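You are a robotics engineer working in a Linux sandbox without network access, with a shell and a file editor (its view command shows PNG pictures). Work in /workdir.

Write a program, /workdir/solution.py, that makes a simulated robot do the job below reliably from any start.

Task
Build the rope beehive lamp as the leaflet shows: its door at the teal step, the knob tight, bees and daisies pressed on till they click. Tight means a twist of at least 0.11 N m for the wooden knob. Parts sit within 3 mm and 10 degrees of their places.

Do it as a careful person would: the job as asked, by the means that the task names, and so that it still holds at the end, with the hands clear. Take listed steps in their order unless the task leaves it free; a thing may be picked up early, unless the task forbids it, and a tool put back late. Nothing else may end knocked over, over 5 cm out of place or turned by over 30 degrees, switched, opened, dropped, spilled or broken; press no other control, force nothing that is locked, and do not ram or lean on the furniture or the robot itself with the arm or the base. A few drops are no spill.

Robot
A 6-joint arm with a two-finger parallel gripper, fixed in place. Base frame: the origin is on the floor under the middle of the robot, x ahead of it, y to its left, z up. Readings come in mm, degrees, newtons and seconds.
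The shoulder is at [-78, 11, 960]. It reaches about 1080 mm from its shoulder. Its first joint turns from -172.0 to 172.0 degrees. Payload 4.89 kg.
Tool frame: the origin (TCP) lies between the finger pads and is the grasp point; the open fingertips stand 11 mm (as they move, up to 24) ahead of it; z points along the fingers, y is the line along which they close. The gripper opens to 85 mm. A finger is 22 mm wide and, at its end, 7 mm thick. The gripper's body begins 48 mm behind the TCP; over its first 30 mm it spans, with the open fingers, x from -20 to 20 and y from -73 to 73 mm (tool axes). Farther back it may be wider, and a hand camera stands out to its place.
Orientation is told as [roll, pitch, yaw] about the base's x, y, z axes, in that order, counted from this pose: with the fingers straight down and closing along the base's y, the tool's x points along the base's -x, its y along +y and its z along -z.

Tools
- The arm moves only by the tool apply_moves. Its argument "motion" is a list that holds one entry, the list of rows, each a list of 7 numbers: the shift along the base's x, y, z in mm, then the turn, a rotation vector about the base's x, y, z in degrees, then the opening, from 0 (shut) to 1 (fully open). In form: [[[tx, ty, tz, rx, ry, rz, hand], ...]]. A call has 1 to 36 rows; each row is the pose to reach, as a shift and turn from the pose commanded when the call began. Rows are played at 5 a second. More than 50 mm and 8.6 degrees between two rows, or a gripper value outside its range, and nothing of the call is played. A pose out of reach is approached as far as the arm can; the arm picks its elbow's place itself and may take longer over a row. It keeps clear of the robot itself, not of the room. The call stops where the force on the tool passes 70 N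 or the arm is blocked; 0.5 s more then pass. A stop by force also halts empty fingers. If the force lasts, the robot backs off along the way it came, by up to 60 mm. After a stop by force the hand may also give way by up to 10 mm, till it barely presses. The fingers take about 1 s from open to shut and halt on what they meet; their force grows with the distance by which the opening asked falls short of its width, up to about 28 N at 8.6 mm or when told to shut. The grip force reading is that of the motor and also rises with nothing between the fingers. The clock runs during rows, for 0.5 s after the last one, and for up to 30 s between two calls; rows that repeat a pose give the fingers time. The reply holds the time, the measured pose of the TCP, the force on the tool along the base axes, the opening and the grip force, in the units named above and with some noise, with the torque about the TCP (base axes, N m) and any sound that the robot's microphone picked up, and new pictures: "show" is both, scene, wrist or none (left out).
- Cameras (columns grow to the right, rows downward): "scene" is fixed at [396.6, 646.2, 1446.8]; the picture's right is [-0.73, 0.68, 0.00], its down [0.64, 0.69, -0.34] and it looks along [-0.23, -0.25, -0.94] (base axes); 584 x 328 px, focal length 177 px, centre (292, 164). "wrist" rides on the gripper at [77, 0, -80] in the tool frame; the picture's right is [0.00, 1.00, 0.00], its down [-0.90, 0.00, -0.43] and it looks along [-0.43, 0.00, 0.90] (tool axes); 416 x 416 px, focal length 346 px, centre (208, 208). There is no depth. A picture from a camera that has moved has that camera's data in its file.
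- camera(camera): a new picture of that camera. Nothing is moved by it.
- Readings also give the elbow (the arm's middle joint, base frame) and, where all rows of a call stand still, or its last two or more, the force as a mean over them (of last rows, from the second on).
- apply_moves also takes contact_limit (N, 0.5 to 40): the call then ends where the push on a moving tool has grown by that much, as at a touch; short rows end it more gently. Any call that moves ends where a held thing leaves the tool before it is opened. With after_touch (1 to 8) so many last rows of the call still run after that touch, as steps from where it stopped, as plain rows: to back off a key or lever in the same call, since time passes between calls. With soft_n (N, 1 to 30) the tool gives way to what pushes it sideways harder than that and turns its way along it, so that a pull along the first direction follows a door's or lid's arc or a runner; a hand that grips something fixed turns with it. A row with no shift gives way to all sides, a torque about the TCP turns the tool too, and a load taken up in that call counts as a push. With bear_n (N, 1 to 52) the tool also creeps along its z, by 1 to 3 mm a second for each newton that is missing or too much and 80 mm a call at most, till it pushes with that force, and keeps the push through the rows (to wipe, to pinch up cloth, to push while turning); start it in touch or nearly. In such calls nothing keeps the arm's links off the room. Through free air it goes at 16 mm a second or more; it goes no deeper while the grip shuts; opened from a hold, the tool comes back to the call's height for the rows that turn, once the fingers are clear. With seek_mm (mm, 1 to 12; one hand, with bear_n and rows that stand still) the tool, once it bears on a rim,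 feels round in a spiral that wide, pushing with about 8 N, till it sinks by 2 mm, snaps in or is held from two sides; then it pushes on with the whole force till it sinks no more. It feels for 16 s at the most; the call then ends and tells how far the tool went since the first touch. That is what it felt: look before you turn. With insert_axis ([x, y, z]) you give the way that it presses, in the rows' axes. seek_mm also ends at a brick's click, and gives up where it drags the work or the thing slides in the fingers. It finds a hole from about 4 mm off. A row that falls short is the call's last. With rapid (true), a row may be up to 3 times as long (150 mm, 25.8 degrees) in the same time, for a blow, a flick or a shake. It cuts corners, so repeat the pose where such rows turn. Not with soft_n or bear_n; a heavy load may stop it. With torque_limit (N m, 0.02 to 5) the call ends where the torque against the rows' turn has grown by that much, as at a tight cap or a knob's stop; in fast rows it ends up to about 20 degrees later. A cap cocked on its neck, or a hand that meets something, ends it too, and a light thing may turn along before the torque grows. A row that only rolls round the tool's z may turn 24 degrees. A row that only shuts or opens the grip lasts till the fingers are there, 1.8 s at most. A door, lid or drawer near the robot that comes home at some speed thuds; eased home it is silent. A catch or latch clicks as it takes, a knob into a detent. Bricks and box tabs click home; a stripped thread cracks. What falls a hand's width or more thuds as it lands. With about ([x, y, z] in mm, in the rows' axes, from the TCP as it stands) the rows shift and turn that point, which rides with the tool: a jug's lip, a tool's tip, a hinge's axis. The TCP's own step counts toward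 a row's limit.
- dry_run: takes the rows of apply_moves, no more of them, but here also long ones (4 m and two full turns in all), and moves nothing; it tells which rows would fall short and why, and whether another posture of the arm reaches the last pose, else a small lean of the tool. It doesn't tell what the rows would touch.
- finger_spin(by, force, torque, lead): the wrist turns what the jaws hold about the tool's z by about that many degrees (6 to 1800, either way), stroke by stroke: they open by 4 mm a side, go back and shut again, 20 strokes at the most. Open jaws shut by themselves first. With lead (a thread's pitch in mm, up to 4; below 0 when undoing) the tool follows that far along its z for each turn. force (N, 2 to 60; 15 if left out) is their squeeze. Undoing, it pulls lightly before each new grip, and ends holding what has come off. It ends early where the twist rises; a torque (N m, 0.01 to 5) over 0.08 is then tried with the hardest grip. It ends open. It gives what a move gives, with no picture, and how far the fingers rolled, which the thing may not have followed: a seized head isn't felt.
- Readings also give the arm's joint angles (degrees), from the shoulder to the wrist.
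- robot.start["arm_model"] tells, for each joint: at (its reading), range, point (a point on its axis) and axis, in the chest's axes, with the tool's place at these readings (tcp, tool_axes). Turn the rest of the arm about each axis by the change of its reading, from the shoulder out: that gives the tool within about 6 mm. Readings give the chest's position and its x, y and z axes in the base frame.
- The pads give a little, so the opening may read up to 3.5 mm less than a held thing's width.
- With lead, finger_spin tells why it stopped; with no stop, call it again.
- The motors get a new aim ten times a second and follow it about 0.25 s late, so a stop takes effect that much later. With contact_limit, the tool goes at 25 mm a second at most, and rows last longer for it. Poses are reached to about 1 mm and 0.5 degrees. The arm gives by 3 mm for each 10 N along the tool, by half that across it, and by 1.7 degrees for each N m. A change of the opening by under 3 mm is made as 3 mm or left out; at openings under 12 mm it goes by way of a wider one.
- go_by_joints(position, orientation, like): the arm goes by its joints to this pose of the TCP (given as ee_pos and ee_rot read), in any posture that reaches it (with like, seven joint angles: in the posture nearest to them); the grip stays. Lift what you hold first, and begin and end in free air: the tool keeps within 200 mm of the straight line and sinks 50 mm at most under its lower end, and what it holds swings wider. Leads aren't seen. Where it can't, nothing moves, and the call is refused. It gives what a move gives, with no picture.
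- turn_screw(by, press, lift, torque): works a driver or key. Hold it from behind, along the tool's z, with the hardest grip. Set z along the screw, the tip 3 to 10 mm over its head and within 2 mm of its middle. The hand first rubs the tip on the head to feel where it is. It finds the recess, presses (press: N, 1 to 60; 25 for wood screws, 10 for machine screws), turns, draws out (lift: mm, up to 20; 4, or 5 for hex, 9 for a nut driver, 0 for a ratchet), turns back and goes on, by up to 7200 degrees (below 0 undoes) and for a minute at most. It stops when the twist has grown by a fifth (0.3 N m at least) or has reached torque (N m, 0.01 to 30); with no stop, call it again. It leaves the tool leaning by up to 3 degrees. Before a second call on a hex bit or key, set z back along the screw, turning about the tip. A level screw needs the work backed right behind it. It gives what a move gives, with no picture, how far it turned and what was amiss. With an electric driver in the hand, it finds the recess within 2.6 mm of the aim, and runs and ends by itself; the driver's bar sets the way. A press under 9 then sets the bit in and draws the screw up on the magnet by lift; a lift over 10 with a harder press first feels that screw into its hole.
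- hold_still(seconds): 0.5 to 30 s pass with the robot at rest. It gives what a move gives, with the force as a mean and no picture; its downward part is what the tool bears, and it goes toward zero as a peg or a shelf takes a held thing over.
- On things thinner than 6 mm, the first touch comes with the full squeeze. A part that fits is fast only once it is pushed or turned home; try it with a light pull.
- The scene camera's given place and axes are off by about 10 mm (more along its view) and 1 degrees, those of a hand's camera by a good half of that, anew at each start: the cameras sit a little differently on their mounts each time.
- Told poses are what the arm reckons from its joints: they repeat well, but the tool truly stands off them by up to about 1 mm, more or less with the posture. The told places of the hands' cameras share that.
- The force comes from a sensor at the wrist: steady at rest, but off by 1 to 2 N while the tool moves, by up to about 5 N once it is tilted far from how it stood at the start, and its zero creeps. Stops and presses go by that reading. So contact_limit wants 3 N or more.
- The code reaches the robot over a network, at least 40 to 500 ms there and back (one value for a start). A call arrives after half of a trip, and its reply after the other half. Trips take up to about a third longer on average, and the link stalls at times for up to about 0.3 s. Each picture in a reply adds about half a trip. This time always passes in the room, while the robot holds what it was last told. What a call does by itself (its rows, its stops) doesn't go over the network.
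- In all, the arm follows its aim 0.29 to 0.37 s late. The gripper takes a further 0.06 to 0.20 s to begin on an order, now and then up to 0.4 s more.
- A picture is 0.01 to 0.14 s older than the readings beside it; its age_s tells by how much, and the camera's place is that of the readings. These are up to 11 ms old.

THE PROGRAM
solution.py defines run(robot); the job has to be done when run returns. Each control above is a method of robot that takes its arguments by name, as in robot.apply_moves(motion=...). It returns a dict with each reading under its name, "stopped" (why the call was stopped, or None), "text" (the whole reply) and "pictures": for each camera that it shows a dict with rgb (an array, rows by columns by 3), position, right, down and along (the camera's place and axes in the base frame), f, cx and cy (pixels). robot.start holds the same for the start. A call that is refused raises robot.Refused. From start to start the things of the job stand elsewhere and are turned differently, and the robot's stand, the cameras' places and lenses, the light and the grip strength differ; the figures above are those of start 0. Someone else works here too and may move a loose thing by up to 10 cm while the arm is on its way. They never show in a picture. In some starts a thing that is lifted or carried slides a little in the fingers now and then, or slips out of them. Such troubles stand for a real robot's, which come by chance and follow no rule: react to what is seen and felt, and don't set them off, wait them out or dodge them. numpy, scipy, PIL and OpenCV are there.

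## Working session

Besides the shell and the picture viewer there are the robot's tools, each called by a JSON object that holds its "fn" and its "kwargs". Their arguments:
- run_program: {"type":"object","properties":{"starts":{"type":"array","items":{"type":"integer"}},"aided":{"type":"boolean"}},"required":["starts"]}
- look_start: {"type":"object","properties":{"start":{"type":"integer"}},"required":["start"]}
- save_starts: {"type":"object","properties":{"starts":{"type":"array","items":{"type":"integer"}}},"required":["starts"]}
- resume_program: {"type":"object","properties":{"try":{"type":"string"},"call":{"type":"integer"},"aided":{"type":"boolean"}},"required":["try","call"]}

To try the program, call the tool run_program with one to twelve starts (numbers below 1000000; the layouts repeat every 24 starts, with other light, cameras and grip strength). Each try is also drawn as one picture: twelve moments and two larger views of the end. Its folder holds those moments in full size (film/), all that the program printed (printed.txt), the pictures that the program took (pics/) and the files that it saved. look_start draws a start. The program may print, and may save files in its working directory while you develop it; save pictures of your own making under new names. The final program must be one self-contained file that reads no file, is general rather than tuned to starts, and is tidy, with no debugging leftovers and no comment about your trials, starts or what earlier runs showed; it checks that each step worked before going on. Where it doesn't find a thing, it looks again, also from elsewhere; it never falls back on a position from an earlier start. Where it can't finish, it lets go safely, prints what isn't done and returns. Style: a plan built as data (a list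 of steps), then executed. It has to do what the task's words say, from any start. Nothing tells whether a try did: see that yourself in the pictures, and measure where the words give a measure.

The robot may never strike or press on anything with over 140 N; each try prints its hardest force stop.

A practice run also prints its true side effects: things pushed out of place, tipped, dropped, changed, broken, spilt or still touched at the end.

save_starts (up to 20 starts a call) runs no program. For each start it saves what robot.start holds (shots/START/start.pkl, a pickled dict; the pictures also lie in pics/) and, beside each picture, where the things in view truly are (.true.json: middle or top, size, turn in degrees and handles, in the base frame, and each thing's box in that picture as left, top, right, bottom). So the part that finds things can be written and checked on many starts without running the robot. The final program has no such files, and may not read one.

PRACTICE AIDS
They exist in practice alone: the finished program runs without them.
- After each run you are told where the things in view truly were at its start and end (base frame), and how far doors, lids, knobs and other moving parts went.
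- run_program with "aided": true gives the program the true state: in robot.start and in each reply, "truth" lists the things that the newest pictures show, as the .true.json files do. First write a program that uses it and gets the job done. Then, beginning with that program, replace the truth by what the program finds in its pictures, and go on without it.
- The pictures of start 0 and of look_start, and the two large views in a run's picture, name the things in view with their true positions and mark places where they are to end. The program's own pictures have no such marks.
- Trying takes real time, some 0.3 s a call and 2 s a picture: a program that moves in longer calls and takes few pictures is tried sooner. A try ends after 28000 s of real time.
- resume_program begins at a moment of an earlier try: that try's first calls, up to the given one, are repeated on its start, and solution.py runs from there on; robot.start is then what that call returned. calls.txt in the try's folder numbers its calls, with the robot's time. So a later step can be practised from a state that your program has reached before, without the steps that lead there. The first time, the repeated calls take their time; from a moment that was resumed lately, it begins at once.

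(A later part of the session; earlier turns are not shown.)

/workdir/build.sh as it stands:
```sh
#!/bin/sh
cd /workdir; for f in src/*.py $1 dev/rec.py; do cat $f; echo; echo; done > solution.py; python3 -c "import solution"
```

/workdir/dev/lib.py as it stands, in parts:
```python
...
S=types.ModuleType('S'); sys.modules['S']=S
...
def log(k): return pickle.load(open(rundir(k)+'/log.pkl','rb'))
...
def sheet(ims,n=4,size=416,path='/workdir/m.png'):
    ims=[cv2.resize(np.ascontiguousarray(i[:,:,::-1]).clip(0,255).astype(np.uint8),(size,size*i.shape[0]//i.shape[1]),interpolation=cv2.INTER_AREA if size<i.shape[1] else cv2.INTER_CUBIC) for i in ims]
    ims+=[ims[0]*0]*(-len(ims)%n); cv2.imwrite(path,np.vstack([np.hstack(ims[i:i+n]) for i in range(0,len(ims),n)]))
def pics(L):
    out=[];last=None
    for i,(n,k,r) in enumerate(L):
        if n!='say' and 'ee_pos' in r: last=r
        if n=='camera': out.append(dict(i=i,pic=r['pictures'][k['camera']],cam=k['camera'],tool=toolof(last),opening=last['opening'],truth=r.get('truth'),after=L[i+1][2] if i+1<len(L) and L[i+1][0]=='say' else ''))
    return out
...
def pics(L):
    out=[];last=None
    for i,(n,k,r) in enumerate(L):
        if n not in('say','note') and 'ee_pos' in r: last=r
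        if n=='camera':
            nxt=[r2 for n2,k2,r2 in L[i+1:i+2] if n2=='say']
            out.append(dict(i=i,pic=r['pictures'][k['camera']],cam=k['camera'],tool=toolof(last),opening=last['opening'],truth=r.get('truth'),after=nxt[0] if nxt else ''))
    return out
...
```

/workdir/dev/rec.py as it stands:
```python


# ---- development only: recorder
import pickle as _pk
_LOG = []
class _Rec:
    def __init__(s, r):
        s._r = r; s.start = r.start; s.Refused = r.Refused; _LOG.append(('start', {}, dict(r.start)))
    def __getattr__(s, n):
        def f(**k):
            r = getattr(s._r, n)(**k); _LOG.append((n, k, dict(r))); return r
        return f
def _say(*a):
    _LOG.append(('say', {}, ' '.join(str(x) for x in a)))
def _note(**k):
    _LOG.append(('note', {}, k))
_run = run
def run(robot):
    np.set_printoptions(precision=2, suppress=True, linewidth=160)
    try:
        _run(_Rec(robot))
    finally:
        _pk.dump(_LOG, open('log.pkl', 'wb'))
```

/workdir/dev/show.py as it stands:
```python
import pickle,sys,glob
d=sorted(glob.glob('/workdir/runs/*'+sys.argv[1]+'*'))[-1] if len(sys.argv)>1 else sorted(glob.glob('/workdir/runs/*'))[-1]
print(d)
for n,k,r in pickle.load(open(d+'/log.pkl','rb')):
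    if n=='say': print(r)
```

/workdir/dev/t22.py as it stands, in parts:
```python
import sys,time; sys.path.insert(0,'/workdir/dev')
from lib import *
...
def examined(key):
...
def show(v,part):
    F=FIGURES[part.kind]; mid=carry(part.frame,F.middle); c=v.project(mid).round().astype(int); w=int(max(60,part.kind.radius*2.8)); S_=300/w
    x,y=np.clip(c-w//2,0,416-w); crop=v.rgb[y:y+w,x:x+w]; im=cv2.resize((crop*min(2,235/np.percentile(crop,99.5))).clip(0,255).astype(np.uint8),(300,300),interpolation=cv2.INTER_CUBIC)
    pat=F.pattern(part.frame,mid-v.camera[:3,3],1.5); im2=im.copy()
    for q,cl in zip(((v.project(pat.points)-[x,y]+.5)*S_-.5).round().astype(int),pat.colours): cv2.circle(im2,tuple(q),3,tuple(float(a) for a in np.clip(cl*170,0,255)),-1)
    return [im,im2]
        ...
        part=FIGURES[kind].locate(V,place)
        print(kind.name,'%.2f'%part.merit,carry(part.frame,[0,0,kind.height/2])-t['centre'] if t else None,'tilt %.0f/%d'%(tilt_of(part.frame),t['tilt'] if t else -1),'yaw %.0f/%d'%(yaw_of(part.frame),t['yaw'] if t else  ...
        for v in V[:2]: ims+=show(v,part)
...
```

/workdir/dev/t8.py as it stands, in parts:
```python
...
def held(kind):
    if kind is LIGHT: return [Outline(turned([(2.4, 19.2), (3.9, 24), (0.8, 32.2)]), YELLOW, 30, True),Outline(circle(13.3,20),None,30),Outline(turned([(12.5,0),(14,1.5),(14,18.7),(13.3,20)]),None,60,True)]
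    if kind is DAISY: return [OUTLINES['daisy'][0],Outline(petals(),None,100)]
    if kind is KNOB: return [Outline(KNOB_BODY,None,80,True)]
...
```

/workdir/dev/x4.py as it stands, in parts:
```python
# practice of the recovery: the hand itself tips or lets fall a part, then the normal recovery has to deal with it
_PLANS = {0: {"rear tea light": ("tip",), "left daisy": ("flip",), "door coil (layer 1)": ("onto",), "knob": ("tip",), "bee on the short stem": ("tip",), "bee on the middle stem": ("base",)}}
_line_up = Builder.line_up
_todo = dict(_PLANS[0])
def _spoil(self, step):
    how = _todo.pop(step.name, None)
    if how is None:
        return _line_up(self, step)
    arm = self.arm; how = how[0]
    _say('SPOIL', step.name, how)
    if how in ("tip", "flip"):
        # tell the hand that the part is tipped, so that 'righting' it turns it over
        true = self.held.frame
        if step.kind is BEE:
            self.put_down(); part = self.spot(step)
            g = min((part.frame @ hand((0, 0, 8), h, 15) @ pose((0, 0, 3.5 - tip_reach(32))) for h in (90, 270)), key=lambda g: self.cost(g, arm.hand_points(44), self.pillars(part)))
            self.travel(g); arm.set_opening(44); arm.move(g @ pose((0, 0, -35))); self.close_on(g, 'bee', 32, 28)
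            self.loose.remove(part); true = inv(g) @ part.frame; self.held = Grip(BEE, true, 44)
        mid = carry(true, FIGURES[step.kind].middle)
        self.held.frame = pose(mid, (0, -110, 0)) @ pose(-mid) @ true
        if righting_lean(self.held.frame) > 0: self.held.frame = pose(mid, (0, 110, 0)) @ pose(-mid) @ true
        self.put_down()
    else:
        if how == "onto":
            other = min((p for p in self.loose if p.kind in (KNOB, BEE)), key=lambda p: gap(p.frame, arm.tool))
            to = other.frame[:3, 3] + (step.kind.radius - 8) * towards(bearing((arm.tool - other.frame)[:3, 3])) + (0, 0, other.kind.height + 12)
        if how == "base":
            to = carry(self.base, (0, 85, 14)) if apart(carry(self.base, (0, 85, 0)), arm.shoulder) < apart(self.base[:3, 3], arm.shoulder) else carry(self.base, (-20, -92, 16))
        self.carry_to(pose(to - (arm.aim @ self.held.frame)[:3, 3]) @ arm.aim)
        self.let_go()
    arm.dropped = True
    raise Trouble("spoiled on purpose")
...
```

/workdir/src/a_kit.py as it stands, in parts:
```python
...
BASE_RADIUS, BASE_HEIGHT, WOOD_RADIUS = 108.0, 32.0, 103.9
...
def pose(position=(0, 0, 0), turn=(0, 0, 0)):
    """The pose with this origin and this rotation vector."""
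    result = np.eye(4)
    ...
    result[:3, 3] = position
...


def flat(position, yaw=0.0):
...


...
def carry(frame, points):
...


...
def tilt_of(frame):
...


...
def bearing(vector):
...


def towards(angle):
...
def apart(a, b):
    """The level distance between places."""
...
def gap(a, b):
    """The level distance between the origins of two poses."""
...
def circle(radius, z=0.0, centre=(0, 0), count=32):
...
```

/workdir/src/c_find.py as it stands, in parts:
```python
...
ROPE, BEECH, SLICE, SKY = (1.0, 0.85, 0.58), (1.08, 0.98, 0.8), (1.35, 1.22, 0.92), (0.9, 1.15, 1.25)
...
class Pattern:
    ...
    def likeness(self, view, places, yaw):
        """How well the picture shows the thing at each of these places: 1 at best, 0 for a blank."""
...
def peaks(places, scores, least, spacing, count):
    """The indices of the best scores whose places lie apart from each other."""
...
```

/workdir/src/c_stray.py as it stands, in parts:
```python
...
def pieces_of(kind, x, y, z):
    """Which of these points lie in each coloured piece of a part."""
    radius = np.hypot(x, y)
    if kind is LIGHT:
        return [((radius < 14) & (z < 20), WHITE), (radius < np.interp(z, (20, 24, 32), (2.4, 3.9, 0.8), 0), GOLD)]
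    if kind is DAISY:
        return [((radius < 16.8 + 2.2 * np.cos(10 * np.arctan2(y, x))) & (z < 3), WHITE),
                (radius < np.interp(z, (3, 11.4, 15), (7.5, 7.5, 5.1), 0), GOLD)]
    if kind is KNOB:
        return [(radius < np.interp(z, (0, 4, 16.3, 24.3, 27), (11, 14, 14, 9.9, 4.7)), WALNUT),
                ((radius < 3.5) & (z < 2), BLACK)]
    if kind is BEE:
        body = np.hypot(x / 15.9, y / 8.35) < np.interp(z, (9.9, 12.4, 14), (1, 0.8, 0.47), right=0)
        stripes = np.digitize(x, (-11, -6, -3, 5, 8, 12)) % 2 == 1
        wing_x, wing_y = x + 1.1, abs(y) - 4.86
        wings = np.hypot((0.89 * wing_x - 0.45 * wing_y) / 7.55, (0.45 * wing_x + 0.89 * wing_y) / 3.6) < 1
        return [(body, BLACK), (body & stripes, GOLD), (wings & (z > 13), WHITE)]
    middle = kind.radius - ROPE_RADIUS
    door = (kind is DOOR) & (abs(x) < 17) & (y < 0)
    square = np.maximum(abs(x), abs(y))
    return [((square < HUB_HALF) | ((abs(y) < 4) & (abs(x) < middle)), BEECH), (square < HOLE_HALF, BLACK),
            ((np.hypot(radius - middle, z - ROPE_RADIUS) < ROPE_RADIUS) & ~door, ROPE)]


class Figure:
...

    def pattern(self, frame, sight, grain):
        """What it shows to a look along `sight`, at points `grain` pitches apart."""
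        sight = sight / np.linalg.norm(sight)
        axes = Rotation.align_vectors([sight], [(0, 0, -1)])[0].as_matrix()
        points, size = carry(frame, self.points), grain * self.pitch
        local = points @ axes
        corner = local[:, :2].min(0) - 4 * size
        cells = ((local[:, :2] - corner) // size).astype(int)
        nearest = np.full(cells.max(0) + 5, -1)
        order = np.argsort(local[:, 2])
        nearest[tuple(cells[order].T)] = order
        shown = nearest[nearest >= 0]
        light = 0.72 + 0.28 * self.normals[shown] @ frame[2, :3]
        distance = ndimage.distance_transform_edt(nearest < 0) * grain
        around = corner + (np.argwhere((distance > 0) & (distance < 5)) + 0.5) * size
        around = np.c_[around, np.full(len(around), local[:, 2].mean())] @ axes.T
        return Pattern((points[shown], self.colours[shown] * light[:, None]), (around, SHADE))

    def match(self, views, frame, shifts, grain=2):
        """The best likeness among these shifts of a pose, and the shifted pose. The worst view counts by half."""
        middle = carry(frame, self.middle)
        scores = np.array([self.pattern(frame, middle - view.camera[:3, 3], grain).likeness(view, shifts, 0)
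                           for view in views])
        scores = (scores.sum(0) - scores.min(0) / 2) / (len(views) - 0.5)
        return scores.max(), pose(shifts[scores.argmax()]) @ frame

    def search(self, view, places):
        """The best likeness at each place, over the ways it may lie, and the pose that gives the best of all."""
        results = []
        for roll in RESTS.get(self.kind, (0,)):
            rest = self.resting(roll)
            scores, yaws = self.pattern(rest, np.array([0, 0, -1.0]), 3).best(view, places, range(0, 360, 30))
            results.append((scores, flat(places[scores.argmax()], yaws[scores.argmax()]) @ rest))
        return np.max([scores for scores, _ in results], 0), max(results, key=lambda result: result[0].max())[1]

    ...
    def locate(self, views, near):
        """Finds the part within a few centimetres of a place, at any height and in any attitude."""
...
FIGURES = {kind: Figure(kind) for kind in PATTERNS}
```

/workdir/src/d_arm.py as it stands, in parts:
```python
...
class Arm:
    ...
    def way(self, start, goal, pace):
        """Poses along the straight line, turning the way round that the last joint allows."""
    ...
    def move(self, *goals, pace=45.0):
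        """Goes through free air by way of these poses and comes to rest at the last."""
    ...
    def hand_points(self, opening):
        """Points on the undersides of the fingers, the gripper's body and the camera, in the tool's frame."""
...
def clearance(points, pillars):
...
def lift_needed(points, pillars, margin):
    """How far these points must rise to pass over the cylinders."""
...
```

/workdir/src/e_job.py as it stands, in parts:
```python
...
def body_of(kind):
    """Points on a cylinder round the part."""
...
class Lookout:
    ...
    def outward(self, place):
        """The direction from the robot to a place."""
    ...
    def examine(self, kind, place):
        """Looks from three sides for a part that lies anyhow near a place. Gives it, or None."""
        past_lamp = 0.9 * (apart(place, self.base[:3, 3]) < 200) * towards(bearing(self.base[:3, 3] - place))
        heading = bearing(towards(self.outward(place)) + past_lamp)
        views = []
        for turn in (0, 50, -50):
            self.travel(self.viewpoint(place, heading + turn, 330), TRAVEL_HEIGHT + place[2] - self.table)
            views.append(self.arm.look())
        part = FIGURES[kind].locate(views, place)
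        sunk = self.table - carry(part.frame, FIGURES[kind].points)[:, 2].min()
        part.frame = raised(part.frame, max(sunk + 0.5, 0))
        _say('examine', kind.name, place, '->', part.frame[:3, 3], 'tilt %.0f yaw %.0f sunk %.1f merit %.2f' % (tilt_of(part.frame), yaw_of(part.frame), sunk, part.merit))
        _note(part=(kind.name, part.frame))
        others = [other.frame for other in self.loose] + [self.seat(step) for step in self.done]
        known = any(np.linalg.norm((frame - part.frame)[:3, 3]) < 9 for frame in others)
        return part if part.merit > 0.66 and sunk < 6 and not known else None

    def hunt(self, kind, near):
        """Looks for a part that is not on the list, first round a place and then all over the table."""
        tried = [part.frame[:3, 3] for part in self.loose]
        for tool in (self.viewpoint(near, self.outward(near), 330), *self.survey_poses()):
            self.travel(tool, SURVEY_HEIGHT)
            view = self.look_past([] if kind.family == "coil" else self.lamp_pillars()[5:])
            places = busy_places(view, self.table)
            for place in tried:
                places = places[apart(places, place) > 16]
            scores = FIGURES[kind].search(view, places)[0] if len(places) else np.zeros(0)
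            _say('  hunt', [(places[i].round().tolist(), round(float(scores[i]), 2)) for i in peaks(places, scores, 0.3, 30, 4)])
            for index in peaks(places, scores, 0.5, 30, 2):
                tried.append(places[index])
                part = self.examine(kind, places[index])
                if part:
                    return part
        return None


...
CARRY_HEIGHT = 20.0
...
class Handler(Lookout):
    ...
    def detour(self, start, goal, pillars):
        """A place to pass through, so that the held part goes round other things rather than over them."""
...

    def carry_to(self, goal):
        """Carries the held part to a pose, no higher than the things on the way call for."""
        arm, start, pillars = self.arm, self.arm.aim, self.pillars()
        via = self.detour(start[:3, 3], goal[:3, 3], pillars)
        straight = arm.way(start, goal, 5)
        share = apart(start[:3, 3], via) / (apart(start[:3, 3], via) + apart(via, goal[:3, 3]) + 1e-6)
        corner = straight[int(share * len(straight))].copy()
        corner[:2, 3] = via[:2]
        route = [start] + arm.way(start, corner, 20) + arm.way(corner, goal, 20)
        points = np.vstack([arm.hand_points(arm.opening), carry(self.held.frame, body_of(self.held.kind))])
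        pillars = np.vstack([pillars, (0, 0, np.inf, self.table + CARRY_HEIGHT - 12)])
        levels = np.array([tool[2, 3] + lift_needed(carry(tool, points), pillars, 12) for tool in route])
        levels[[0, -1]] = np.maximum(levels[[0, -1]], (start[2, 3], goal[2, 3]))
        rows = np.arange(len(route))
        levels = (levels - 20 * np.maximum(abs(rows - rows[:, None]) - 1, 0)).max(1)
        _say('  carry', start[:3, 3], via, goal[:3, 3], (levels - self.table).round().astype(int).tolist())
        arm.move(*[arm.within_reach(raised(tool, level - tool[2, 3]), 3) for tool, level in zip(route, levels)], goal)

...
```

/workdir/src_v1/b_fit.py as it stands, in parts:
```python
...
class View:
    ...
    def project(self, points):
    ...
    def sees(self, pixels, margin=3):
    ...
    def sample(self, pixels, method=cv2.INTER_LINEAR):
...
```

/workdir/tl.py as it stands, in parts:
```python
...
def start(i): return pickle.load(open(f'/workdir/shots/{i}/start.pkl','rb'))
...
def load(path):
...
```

View /workdir/m.png

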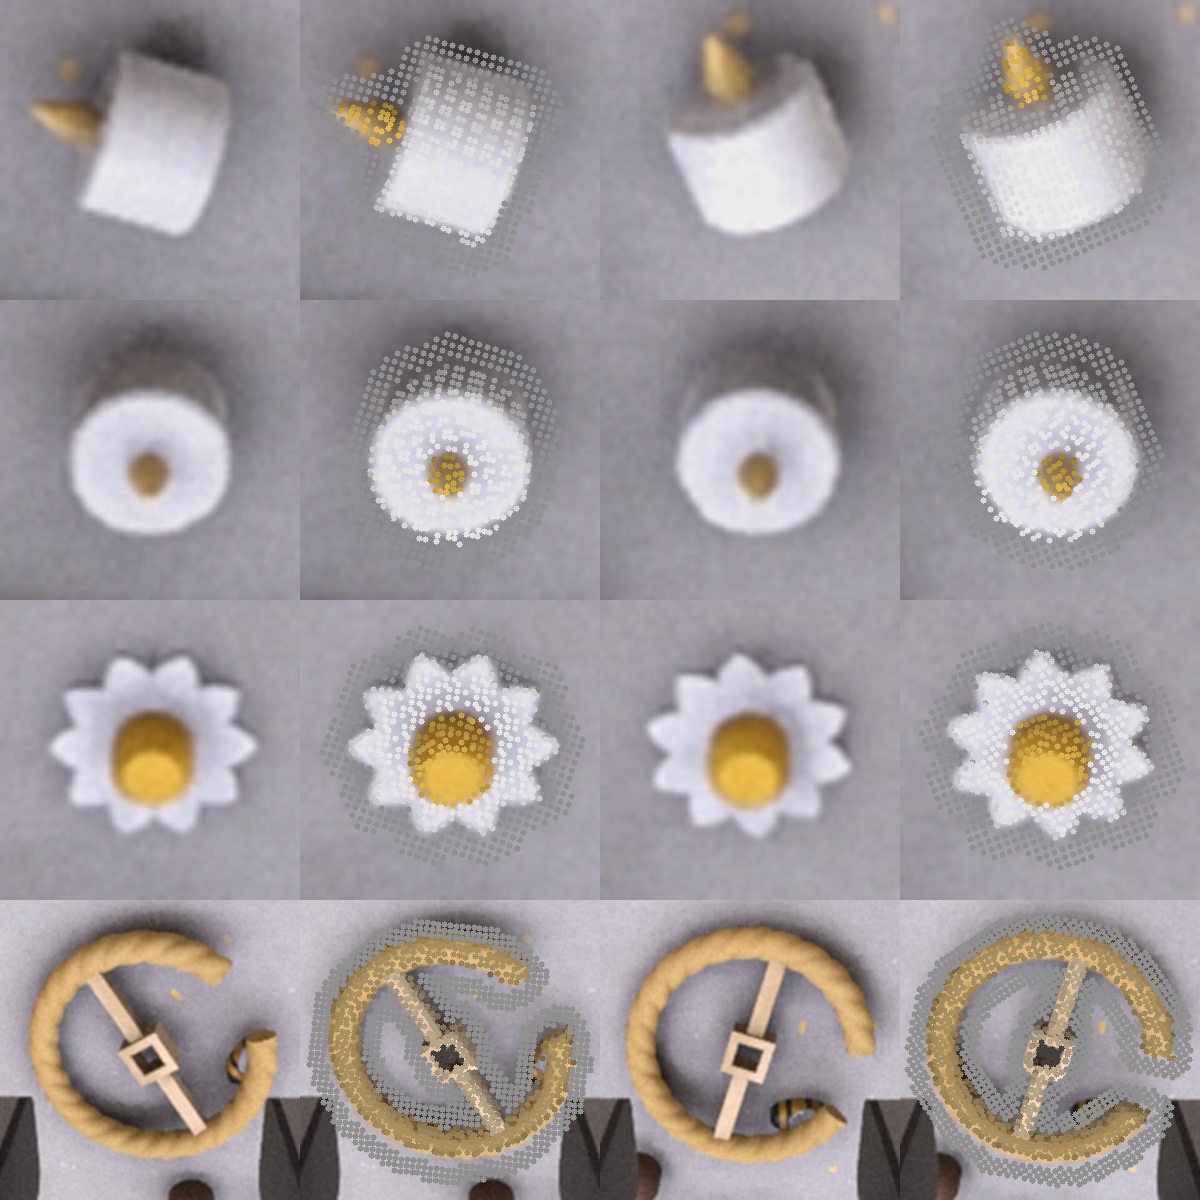

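```bash
cd /workdir && cat > dev/sub.py <<'E'
def sub(path, *pairs):
    s=open('/workdir/'+path).read()
    for a,b in pairs:
        assert s.count(a)==1,(path,a,s.count(a))
        s=s.replace(a,b)
    open('/workdir/'+path,'w').write(s)
E
cat > dev/t23.py <<'E'
import sys,time,re; sys.path.insert(0,'/workdir/dev')
from lib import *
import lib
from t22 import examined
E=examined('016')[:5]
src=open('/workdir/src/c_stray.py').read()
for name,reps in [('base',[]),('shade',[('0.72 + 0.28','0.58 + 0.47')]),('door21',[('0.72 + 0.28','0.58 + 0.47'),('abs(x) < 17','abs(x) < 21')]),('beech',[('0.72 + 0.28','0.55 + 0.5'),('abs(x) < 17','abs(x) < 21'),('middle)), BEECH','middle)), (1.2,1.07,.88)')]),
   ('ring',[('0.72 + 0.28','0.55 + 0.5'),('abs(x) < 17','abs(x) < 21'),('middle)), BEECH','middle)), (1.2,1.07,.88)'),('distance < 5','distance < 3.5')]),
   ('nearest',[('0.72 + 0.28','0.55 + 0.5'),('abs(x) < 17','abs(x) < 21'),('middle)), BEECH','middle)), (1.2,1.07,.88)'),('order = np.argsort(local[:, 2])','order = np.argsort(local[:, 2] - 3 * apart(local, corner + (cells + 0.5) * size))')])]:
    s=src
    for a,b in reps: assert a in s,a; s=s.replace(a,b)
    exec(s,S.__dict__); print(name)
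    for kind,place,V,t,w in E:
        part=S.FIGURES[kind].locate(V,place)
        print('  ',kind.name,'%.2f'%part.merit,carry(part.frame,[0,0,kind.height/2])-t['centre'],'tilt %.0f/%d'%(tilt_of(part.frame),t['tilt']))
E
python3 dev/t23.py
```

```text
base
   tea light 0.80 [ 0.82  1.26 -1.2 ] tilt 96/90
   tea light 0.83 [ 1.    0.99 -1.25] tilt 13/0
   daisy 0.91 [-0.67  0.28 -0.23] tilt 4/0
   door coil 0.65 [-1.67  1.05 -1.62] tilt 8/8
   door coil 0.64 [-1.32  1.5  -2.92] tilt 7/8
shade
   tea light 0.83 [ 0.68  0.23 -2.4 ] tilt 88/90
   tea light 0.88 [-0.03  0.49 -1.44] tilt 5/0
   daisy 0.90 [-0.75  0.89 -0.92] tilt 0/0
   door coil 0.67 [-1.87  1.75 -2.62] tilt 7/8
   door coil 0.67 [-1.82  1.3  -2.12] tilt 8/8
door21
   tea light 0.83 [ 0.68  0.23 -2.4 ] tilt 88/90
   tea light 0.88 [-0.03  0.49 -1.44] tilt 5/0
   daisy 0.90 [-0.75  0.89 -0.92] tilt 0/0
   door coil 0.67 [-1.87  1.75 -1.92] tilt 8/8
   door coil 0.67 [-1.52  1.3  -3.42] tilt 7/8
beech
   tea light 0.82 [ 0.59 -0.24 -1.92] tilt 88/90
   tea light 0.88 [-0.03  0.49 -1.44] tilt 5/0
   daisy 0.89 [-0.75  0.89 -0.92] tilt 0/0
   door coil 0.68 [-1.87  1.75 -2.42] tilt 7/8
   door coil 0.68 [-2.02  1.1  -2.22] tilt 8/8
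ring
   tea light 0.84 [ 0.68  0.23 -2.4 ] tilt 88/90
   tea light 0.88 [-0.03  0.9  -1.48] tilt 8/0
   daisy 0.90 [-0.2   0.9  -1.62] tilt 3/0
   door coil 0.67 [-1.67  1.75 -1.62] tilt 8/8
   door coil 0.67 [-1.58  1.81 -2.42] tilt 8/8
nearest
   tea light 0.82 [ 0.46  1.77 -2.02] tilt 98/90
   tea light 0.88 [ 0.3   0.89 -2.14] tilt 5/0
   daisy 0.89 [-0.43  0.6  -1.23] tilt 5/0
   door coil 0.67 [-1.4   1.59 -2.92] tilt 6/8
   door coil 0.67 [-1.32  1.3  -2.62] tilt 6/8
```

```bash
cd /workdir && python3 - <<'E'
import sys; sys.path.insert(0,'dev')
from sub import sub
sub('src/c_stray.py',('0.72 + 0.28','0.58 + 0.47'),('abs(x) < 17','abs(x) < 20'))
from lib import *
from t22 import examined
kind,place,V,t,w=examined('016')[3]
F=FIGURES[kind]; part=F.locate(V,place); ims=[]
for v in V:
    pat=F.pattern(part.frame,carry(part.frame,F.middle)-v.camera[:3,3],1.5); px=v.project(pat.points); ok=v.sees(px)
    c=v.sample(px[None])[0][ok]; e=pat.colours[ok]; px=px[ok]
    a=c/c.mean(0)-1; b=e/e.mean(0)-1; a-=.6*a.mean(1,keepdims=True); b-=.6*b.mean(1,keepdims=True)
    print(ok.mean(),(a*b).sum()/np.sqrt((a*a).sum()*(b*b).sum()),np.sqrt((a*a).sum()/(b*b).sum()))
    for vals in (a,b,a-b):
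        im=np.full((400,400,3),128,np.uint8)
        for q,cl in zip(((px-px.mean(0))*2.5+200).astype(int),vals): cv2.circle(im,tuple(q),4,tuple(float(x) for x in np.clip(128+cl*350,0,255)),-1)
        ims.append(im)
sheet(ims[:6],3,400)
E
```

```text
0.9831649831649831 0.701644 1.3687918
0.9912398921832885 0.6896646 1.3574598
0.9827348066298343 0.70706147 1.3190994
```

View /workdir/m.png

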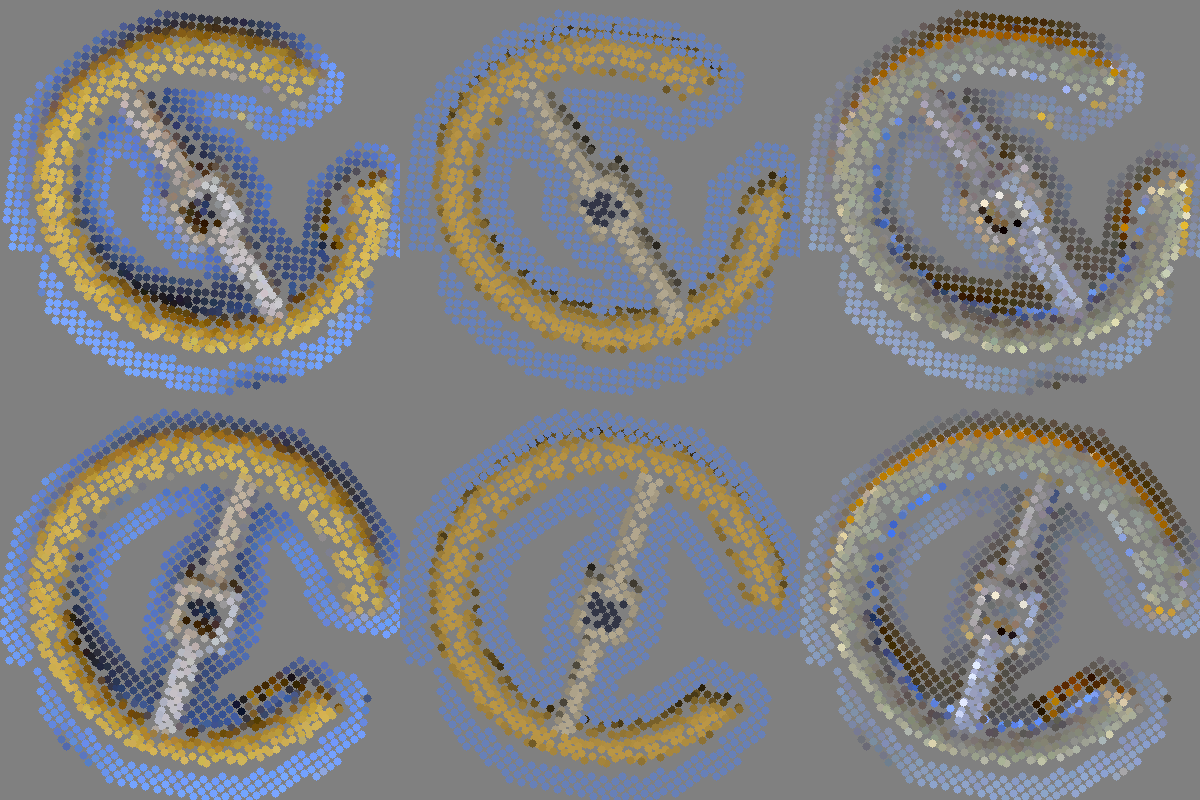

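```bash
cd /workdir && python3 - <<'E'
import sys; sys.path.insert(0,'dev')
from sub import sub
sub('src/c_stray.py',
('''    def pattern(self, frame, sight, grain):
        """What it shows to a look along `sight`, at points `grain` pitches apart."""
        sight = sight / np.linalg.norm(sight)
        axes = Rotation.align_vectors([sight], [(0, 0, -1)])[0].as_matrix()
        points, size = carry(frame, self.points), grain * self.pitch
        local = points @ axes
''','''    def pattern(self, frame, eye, grain):
        """What it shows to an eye at this place, at points `grain` pitches apart."""
        points, size = carry(frame, self.points), grain * self.pitch
        axes = Rotation.align_vectors([eye - points.mean(0)], [(0, 0, 1)])[0].as_matrix()
        local = (points - eye) @ axes
        local[:, :2] *= local[:, 2].mean() / local[:, 2:]
'''),
('np.full(len(around), local[:, 2].mean())] @ axes.T','np.full(len(around), local[:, 2].mean())] @ axes.T + eye'),
('''        middle = carry(frame, self.middle)
        scores = np.array([self.pattern(frame, middle - view.camera[:3, 3], grain).likeness(view, shifts, 0)
                           for view in views])
''','''        scores = np.array([self.pattern(frame, view.camera[:3, 3], grain).likeness(view, shifts, 0) for view in views])
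'''),
('np.array([0, 0, -1.0]), 3)','np.array([0, 0, 400.0]), 3)'),
('(distance > 0) & (distance < 5)','(distance > 0) & (distance < 4.5)'))
sub('src/e_job.py',
('''        via = self.detour(start[:3, 3], goal[:3, 3], pillars)
        straight = arm.way(start, goal, 5)
        share = apart(start[:3, 3], via) / (apart(start[:3, 3], via) + apart(via, goal[:3, 3]) + 1e-6)
        corner = straight[int(share * len(straight))].copy()
        corner[:2, 3] = via[:2]
        route = [start] + arm.way(start, corner, 20) + arm.way(corner, goal, 20)
        points = np.vstack([arm.hand_points(arm.opening), carry(self.held.frame, body_of(self.held.kind))])
        pillars = np.vstack([pillars, (0, 0, np.inf, self.table + CARRY_HEIGHT - 12)])
        levels = np.array([tool[2, 3] + lift_needed(carry(tool, points), pillars, 12) for tool in route])
''','''        route = self.route(start, self.detour(start[:3, 3], goal[:3, 3], pillars), goal)
        points = np.vstack([arm.hand_points(arm.opening), carry(self.held.frame, body_of(self.held.kind))])
        margin = np.clip(clearance(carry(goal, points), pillars) - 2, 6, 12)
        pillars = np.vstack([pillars, (0, 0, np.inf, self.table + CARRY_HEIGHT - margin)])
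        levels = np.array([tool[2, 3] + lift_needed(carry(tool, points), pillars, margin) for tool in route])
'''),
("_say('  carry', start[:3, 3], via, goal[:3, 3],","_say('  carry', start[:3, 3], goal[:3, 3], '%.0f' % margin,"),
('''    def carry_to(self, goal):''','''    def route(self, start, via, goal):
        """Poses by way of a place; the hand has finished turning by the time it comes over the base."""
        places = np.vstack([np.linspace(a, b, int(apart(a, b) / 20) + 1, endpoint=False)
                            for a, b in ((start[:3, 3], via), (via, goal[:3, 3]))])
        outside = (apart(places, self.base[:3, 3]) > BASE_RADIUS).sum() or len(places)
        turning, route = self.arm.way(start, goal, 2), [start]
        for count, place in enumerate(places[1:], 1):
            tool = turning[int(min(count / outside, 1) * (len(turning) - 1))]
            tool = flat((0, 0, 0), self.outward(place) - self.outward(tool[:3, 3])) @ tool
            tool[:3, 3] = place
            route += self.arm.way(route[-1], tool, 30)
        return route + self.arm.way(route[-1], goal, 30)

    def carry_to(self, goal):'''))
s=open('dev/t22.py').read().replace("F.pattern(part.frame,mid-v.camera[:3,3],1.5)","F.pattern(part.frame,v.camera[:3,3],1.5)"); open('dev/t22.py','w').write(s)
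E
python3 dev/t22.py 016 0 6; python3 dev/t20.py | grep '1, 2)' | grep 0,
```

```text
tea light 0.85 [ 0.65  0.54 -1.92] tilt 92/90 yaw -2/178
tea light 0.89 [ 0.72  0.7  -2.44] tilt 5/0 yaw 21/72
daisy 0.91 [-0.88  0.34 -0.23] tilt 4/0 yaw 147/147
door coil 0.73 [-2.12  2.14 -1.22] tilt 7/8 yaw -141/-141
door coil 0.73 [-2.05  1.92 -1.12] tilt 6/8 yaw -141/-141
door coil 0.73 [-1.48  1.74 -2.12] tilt 6/8 yaw -141/-141
2 bee (0, 1, 2) 0.89 [-1.17  0.33 -0.21] tilt 91/90 up -67 yaw 24/22 3.4s
2 tea light (0, 1, 2) 0.85 [ 1.37  1.13 -1.8 ] tilt 88/90 up 114 yaw -157/-159 4.1s
2 knob (0, 1, 2) 0.73 [-0.57 -0.11 -1.51] tilt 115/116 up -69 yaw 29/-164 4.4s
2 daisy (0, 1, 2) 0.92 [0. 0. 0.] tilt 0/0 up 0 yaw 126/-124 4.3s
4 bee (0, 1, 2) 0.89 [-1.17 -0.28 -1.2 ] tilt 90/90 up -67 yaw 23/23 3.0s
4 tea light (0, 1, 2) 0.87 [ 0.41  0.04 -1.47] tilt 90/90 up 117 yaw -153/-157 3.7s
4 knob (0, 1, 2) 0.89 [-0.88  0.23 -1.35] tilt 92/90 up -64 yaw 26/-155 3.8s
4 daisy (0, 1, 2) 0.92 [-0.11  0.    0.7 ] tilt 2/0 up 180 yaw 81/10 4.8s
```

```bash
cd /workdir && python3 - <<'E'
import sys; sys.path.insert(0,'dev')
from sub import sub
sub('src/e_job.py',('return part if part.merit > 0.66 and','return part if part.merit > (0.55 if kind.family == "coil" else 0.68) and'),
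 ('peaks(places, scores, 0.5, 30, 2)','peaks(places, scores, 0.42 if kind.family == "coil" else 0.55, 30, 2)'))
sub('dev/x4.py',
('''_PLANS = {0: {"rear tea light": ("tip",), "left daisy": ("flip",), "door coil (layer 1)": ("onto",), "knob": ("tip",), "bee on the short stem": ("tip",), "bee on the middle stem": ("base",)}}''',
'''_PLANS = {0: {"rear tea light": ("base",), "door coil (layer 1)": ("onto",), "wide coil (layer 3)": ("edge",), "knob": ("tip",), "bee on the short stem": ("tip",), "bee on the middle stem": ("base",)},
          1: {"front tea light": ("fall",), "left daisy": ("base",), "right daisy": ("fall",), "door coil (layer 2)": ("coil",), "top coil (layer 7)": ("edge",), "knob": ("fall",), "bee on the short stem": ("fall",), "bee on the tall stem": ("fall",)}}'''),
('_todo = dict(_PLANS[0])','_todo = {}'),
('''    how = _todo.pop(step.name, None)''','''    if not _todo: _todo.update(_PLANS[int(self.base[1, 3] > 300)], keep=1)
    how = _todo.pop(step.name, None)'''),
('''        self.carry_to(pose(to''','''        if how == "coil":
            other = min((p for p in self.loose if p.kind.family == "coil"), key=lambda p: gap(p.frame, arm.tool))
            to = other.frame[:3, 3] + (other.kind.radius + 25) * towards(bearing((arm.tool - other.frame)[:3, 3])) + (0, 0, 30)
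        if how == "edge":
            to = carry(self.base, (0, -108 - step.kind.radius * .35, 22))
        if how == "fall":
            to = (arm.aim @ self.held.frame)[:3, 3] + (0, 0, 45)
            self.carry_to(pose(to - (arm.aim @ self.held.frame)[:3, 3]) @ arm.aim); arm.move(arm.aim @ pose(turn=(20, -30, 0)))
        else: self.carry_to(pose(to'''))
E
./build.sh dev/x4.py; python3 - <<'E'
import json,glob,pickle
for s in range(24):
    st=pickle.load(open('/workdir/shots/%d/start.pkl'%s,'rb'))
    T=json.load(open(glob.glob('/workdir/shots/%d/pics/*scene*.true.json'%s)[0]))['things']
    print(s,[(t['centre'][:2],t['yaw']) for t in T if 'base' in t['name'] or 'leaf' in t['name']])
E
```

```text
0 [([433.0, 716.0], -45.0)]
1 [([398.0, 681.0], -45.0)]
2 [([663.0, 250.0], -90.0)]
3 [([713.0, 250.0], -90.0)]
4 [([663.0, 250.0], -90.0)]
5 [([708.0, 284.0], -94.0)]
6 [([713.0, 300.0], -90.0)]
7 [([713.0, 250.0], -90.0)]
8 [([713.0, 300.0], -90.0)]
9 [([398.0, 610.0], -45.0)]
10 [([713.0, 350.0], -90.0)]
11 [([327.0, 610.0], -45.0)]
12 [([398.0, 610.0], -45.0)]
13 [([396.0, 672.0], -45.0)]
14 [([363.0, 646.0], -45.0)]
15 [([713.0, 300.0], -90.0)]
16 [([631.0, 231.0], 86.0)]
17 [([327.0, 681.0], -45.0)]
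18 [([715.0, 232.0], -89.0)]
19 [([713.0, 250.0], -90.0)]
20 [([327.0, 681.0], -45.0)]
21 [([663.0, 250.0], -90.0)]
22 [([327.0, 681.0], -45.0)]
23 [([663.0, 350.0], -90.0)]
```

{"fn": "run_program", "kwargs": {"starts": [3,0], "aided": true}}

```text
start 3: the program ran to its end; ended at 3653 s after 1099 calls; force stops 0; side effects: skep light on the floor; picture: runs/017_start3/film.png
truly, at the start (base frame, mm): wood slice base middle [713.0, 250.0, 815.0], turned -90.0 degrees; battery tea light middle [547.0, 315.0, 756.0], turned -95.0 degrees; battery tea light middle [564.0, 373.0, 756.0], turned 68.0 degrees; door rope coil middle [536.0, 606.0, 748.0], turned -81.0 degrees; door rope coil middle [593.0, -99.0, 748.0], turned -176.0 degrees; wide rope coil middle [793.0, 615.0, 748.0], turned 62.0 degrees; broad rope coil middle [758.0, -74.0, 748.0], turned -158.0 degrees; middle rope coil middle [760.0, 437.0, 748.0], turned -51.0 degrees; narrow rope coil middle [774.0, 85.0, 748.0], turned -87.0 degrees; top rope coil middle [632.0, 451.0, 748.0], turned -33.0 degrees; wooden knob middle [656.0, 68.0, 753.0], turned 68.0 degrees; resin bee middle [542.0, 173.0, 747.0], turned 119.0 degrees; resin bee middle [602.0, 92.0, 747.0], turned -175.0 degrees; resin bee middle [555.0, 22.0, 747.0], turned 119.0 degrees; wooden daisy middle [490.0, 334.0, 747.0], turned 150.0 degrees; wooden daisy middle [496.0, 81.0, 747.0], turned 155.0 degrees
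truly, at the end (base frame, mm): wood slice base middle [713.0, 250.0, 815.0], turned -90.0 degrees; battery tea light middle [743.0, 250.0, 783.0], turned -147.0 degrees; door rope coil middle [536.0, 606.0, 748.0], turned -81.0 degrees; door rope coil middle [593.0, -99.0, 748.0], turned -176.0 degrees; wide rope coil middle [793.0, 615.0, 748.0], turned 62.0 degrees; broad rope coil middle [758.0, -74.0, 748.0], turned -158.0 degrees; middle rope coil middle [760.0, 437.0, 748.0], turned -51.0 degrees; narrow rope coil middle [774.0, 85.0, 748.0], turned -87.0 degrees; top rope coil middle [632.0, 451.0, 748.0], turned -33.0 degrees; wooden knob middle [656.0, 68.0, 753.0], turned 68.0 degrees; resin bee middle [542.0, 173.0, 747.0], turned 119.0 degrees; resin bee middle [602.0, 92.0, 747.0], turned -175.0 degrees; resin bee middle [555.0, 22.0, 747.0], turned 119.0 degrees; wooden daisy middle [490.0, 334.0, 747.0], turned 150.0 degrees; wooden daisy middle [496.0, 81.0, 747.0], turned 155.0 degrees; leaflet middle [947.0, 247.0, 873.0], turned -88.0 degrees
rear tea light: spoiled on purpose
front tea light: no tea light is to be seen
front tea light: no tea light is to be seen
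front tea light: no tea light is to be seen
front tea light: no tea light is to be seen
front tea light: no tea light is to be seen
front tea light: no tea light is to be seen
Stopped: the front tea light could not be fitted. Not done: front tea light, left daisy, right daisy, door coil (layer 1), door coil (layer 2), wide coil (layer 3), broad coil (layer 4), middle coil (layer 5), narrow coil (layer 6), top coil (layer 7), knob, bee on the short stem, bee on the middle stem, bee on the tall stem

start 0: the program ran to its end; ended at 2662 s after 841 calls; force stops 0; side effects: skep light on the floor; picture: runs/017_start0/film.png
truly, at the start (base frame, mm): wood slice base middle [433.0, 716.0, 815.0], turned -45.0 degrees; battery tea light middle [557.0, 525.0, 756.0], turned 34.0 degrees; battery tea light middle [54.0, 735.0, 756.0], turned 13.0 degrees; door rope coil middle [128.0, 819.0, 748.0], turned -36.0 degrees; door rope coil middle [626.0, 339.0, 748.0], turned -67.0 degrees; wide rope coil middle [218.0, 960.0, 748.0], turned -25.0 degrees; broad rope coil middle [797.0, 633.0, 748.0], turned 10.0 degrees; middle rope coil middle [305.0, 839.0, 748.0], turned -41.0 degrees; narrow rope coil middle [610.0, 624.0, 748.0], turned -35.0 degrees; top rope coil middle [220.0, 672.0, 748.0], turned 16.0 degrees; wooden knob middle [507.0, 590.0, 753.0], turned -125.0 degrees; resin bee middle [445.0, 531.0, 747.0], turned -146.0 degrees; resin bee middle [371.0, 558.0, 747.0], turned -173.0 degrees; resin bee middle [522.0, 443.0, 747.0], turned -111.0 degrees; wooden daisy middle [283.0, 590.0, 747.0], turned 12.0 degrees; wooden daisy middle [462.0, 470.0, 747.0], turned -179.0 degrees
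truly, at the end (base frame, mm): wood slice base middle [433.0, 716.0, 815.0], turned -45.0 degrees; battery tea light middle [455.0, 737.0, 783.0], turned 164.0 degrees; door rope coil middle [128.0, 820.0, 748.0], turned -36.0 degrees; door rope coil middle [626.0, 339.0, 748.0], turned -67.0 degrees; wide rope coil middle [218.0, 960.0, 748.0], turned -25.0 degrees; broad rope coil middle [797.0, 633.0, 748.0], turned 10.0 degrees; middle rope coil middle [305.0, 839.0, 748.0], turned -41.0 degrees; narrow rope coil middle [610.0, 624.0, 748.0], turned -35.0 degrees; top rope coil middle [220.0, 672.0, 748.0], turned 16.0 degrees; wooden knob middle [507.0, 590.0, 753.0], turned -125.0 degrees; resin bee middle [445.0, 531.0, 747.0], turned -146.0 degrees; resin bee middle [371.0, 558.0, 747.0], turned -173.0 degrees; resin bee middle [522.0, 443.0, 747.0], turned -111.0 degrees; wooden daisy middle [462.0, 470.0, 747.0], turned -179.0 degrees; leaflet middle [592.0, 874.0, 873.0], turned -45.0 degrees
front tea light: spoiled on purpose
front tea light: no tea light is to be seen
front tea light: no tea light is to be seen
front tea light: the tea light is out of reach
front tea light: no tea light is to be seen
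front tea light: no tea light is to be seen
Stopped: the front tea light could not be fitted. Not done: front tea light, left daisy, right daisy, door coil (layer 1), door coil (layer 2), wide coil (layer 3), broad coil (layer 4), middle coil (layer 5), narrow coil (layer 6), top coil (layer 7), knob, bee on the short stem, bee on the middle stem, bee on the tall stem
```

```bash
cd /workdir && python3 dev/show.py 017_start3 | grep -vE "scan|held|shift|lower|press|  base|gripped" | cut -c1-200 | head -24; python3 - <<'E'
import sys; sys.path.insert(0,'dev')
from lib import *
for key in ('017_start3','017_start0'):
    L=log(key); says=[r for n,k,r in L if n=='say']
    ex=[s for s in says if s.startswith('examine')]
    print(key,len(ex),sorted([float(s.split()[-1]) for s in ex])[::-1][:25])
    for s in ex:
        if float(s.split()[-1])>0.66: print(s)
    seen=[]
    for p in pics(L):
        for t in p['truth'] or []:
            if ('leaf' in t['name'] or 'light' in t['name']) and (t['name'],t['centre'],t['yaw'],t['tilt']) not in seen: seen.append((t['name'],t['centre'],t['yaw'],t['tilt'])); print(p['i'],seen[-1])
    print([ (i,l) for i,(n,k,r) in enumerate(L) if n in('apply_moves',) for l in r['text'].splitlines() if 'heard' in l])
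L=log('014_start3')
print([t for p in pics(L) for t in p['truth'] if 'leaf' in t['name']][:1])
E
```

```text
/workdir/runs/017_start3
calib [ 6.75  5.57 -0.8 ] [ 0.03  0.22 -0.43] [713.19 249.87 773.09] -89.9518645796037 0.21033262072580133
calib [ 6.93  4.98 -0.71] [-0.05  0.2  -0.43] [713.24 249.9  772.87] -89.96226444350306 0.226833211182356
take rear tea light [547.47 314.76 740.87] 0 cost 10.8 lean 10 -110.0
  refit [-0.3  -0.52 -0.  ] -4.35 0.96
  grip 27.7 3.7
SPOIL rear tea light base
  carry [544.08 313.41 773.58] [618.5  269.23 821.5 ] 12 [53, 53, 65, 77, 77, 81, 81]
TROUBLE rear tea light spoiled on purpose
  refind [-0.06  0.35  0.  ] 0.08
  hunt [([839.0, 389.0, 741.0], 0.58), ([836.0, 323.0, 741.0], 0.57), ([932.0, 398.0, 741.0], 0.56), ([782.0, 242.0, 741.0], 0.55)]
examine tea light [839.19 388.65 740.87] -> [871.88 407.09 775.11] tilt 70 yaw -29 sunk -21.6 merit 0.43
examine tea light [836.19 322.65 740.87] -> [870.69 291.05 774.24] tilt 90 yaw -175 sunk -19.6 merit 0.52
  hunt [([836.0, 173.0, 741.0], 0.57), ([833.0, 374.0, 741.0], 0.57), ([854.0, 215.0, 741.0], 0.56), ([860.0, 287.0, 741.0], 0.56)]
examine tea light [836.36 172.53 740.87] -> [841.85 195.66 760.12] tilt 94 yaw 51 sunk -4.0 merit 0.51
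examine tea light [833.36 373.53 740.87] -> [844.03 402.94 771.08] tilt 144 yaw 32 sunk -4.3 merit 0.47
  hunt [([459.0, 513.0, 741.0], 0.54), ([495.0, 318.0, 741.0], 0.54), ([477.0, 345.0, 741.0], 0.51), ([453.0, 312.0, 741.0], 0.5)]
  hunt [([504.0, 326.0, 741.0], 0.6), ([798.0, 464.0, 741.0], 0.57), ([492.0, 584.0, 741.0], 0.54), ([588.0, 638.0, 741.0], 0.52)]
examine tea light [504.34 325.91 740.87] -> [513.51 327.56 754.47] tilt 74 yaw -105 sunk 15.6 merit 0.50
examine tea light [798.34 463.91 740.87] -> [821.81 465.77 759.25] tilt 103 yaw -66 sunk 6.3 merit 0.43
  hunt [([861.0, 196.0, 741.0], 0.59), ([1050.0, 139.0, 741.0], 0.57), ([1053.0, -26.0, 741.0], 0.56), ([621.0, 76.0, 741.0], 0.55)]
examine tea light [861.18 195.7  740.87] -> [871.99 200.49 786.72] tilt 94 yaw -8 sunk -30.9 merit 0.48
examine tea light [1050.18  138.7   740.87] -> [1015.01  145.84  814.96] tilt 104 yaw 179 sunk -56.0 merit 0.27
  hunt [([856.0, 46.0, 741.0], 0.6), ([808.0, -92.0, 741.0], 0.59), ([460.0, -152.0, 741.0], 0.56), ([580.0, -56.0, 741.0], 0.55)]
017_start3 119 [0.6, 0.59, 0.59, 0.59, 0.59, 0.58, 0.58, 0.58, 0.58, 0.58, 0.58, 0.58, 0.57, 0.57, 0.57, 0.57, 0.57, 0.57, 0.57, 0.56, 0.56, 0.55, 0.55, 0.55, 0.55]
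3 ('battery tea light', [547.0, 315.0, 756.0], -95.0, 0)
3 ('battery tea light', [564.0, 373.0, 756.0], 68.0, 0)
52 ('battery tea light', [547.0, 314.0, 756.0], -95.0, 0)
62 ('battery tea light', [288.0, 392.0, 14.0], -3.0, 90)
289 ('battery tea light', [743.0, 250.0, 800.0], -147.0, 0)
299 ('battery tea light', [743.0, 250.0, 783.0], -147.0, 0)
[(59, 'heard: thud, thud')]
017_start0 91 [0.69, 0.68, 0.58, 0.58, 0.57, 0.57, 0.57, 0.55, 0.55, 0.55, 0.55, 0.54, 0.54, 0.54, 0.54, 0.54, 0.54, 0.53, 0.53, 0.53, 0.53, 0.52, 0.52, 0.52, 0.52]
examine tea light [910.26 713.16 739.58] -> [878.81 753.8  764.52] tilt 140 yaw -156 sunk 5.0 merit 0.69
examine tea light [896.13 729.29 739.58] -> [876.62 761.43 763.7 ] tilt 135 yaw -164 sunk 9.3 merit 0.68
3 ('battery tea light', [557.0, 525.0, 756.0], 34.0, 0)
3 ('battery tea light', [54.0, 735.0, 756.0], 13.0, 0)
56 ('battery tea light', [455.0, 737.0, 800.0], 164.0, 0)
66 ('battery tea light', [455.0, 737.0, 783.0], 164.0, 0)
91 ('battery tea light', [354.0, 706.0, 14.0], -8.0, 90)
[(86, 'heard: thud')]
[]
```

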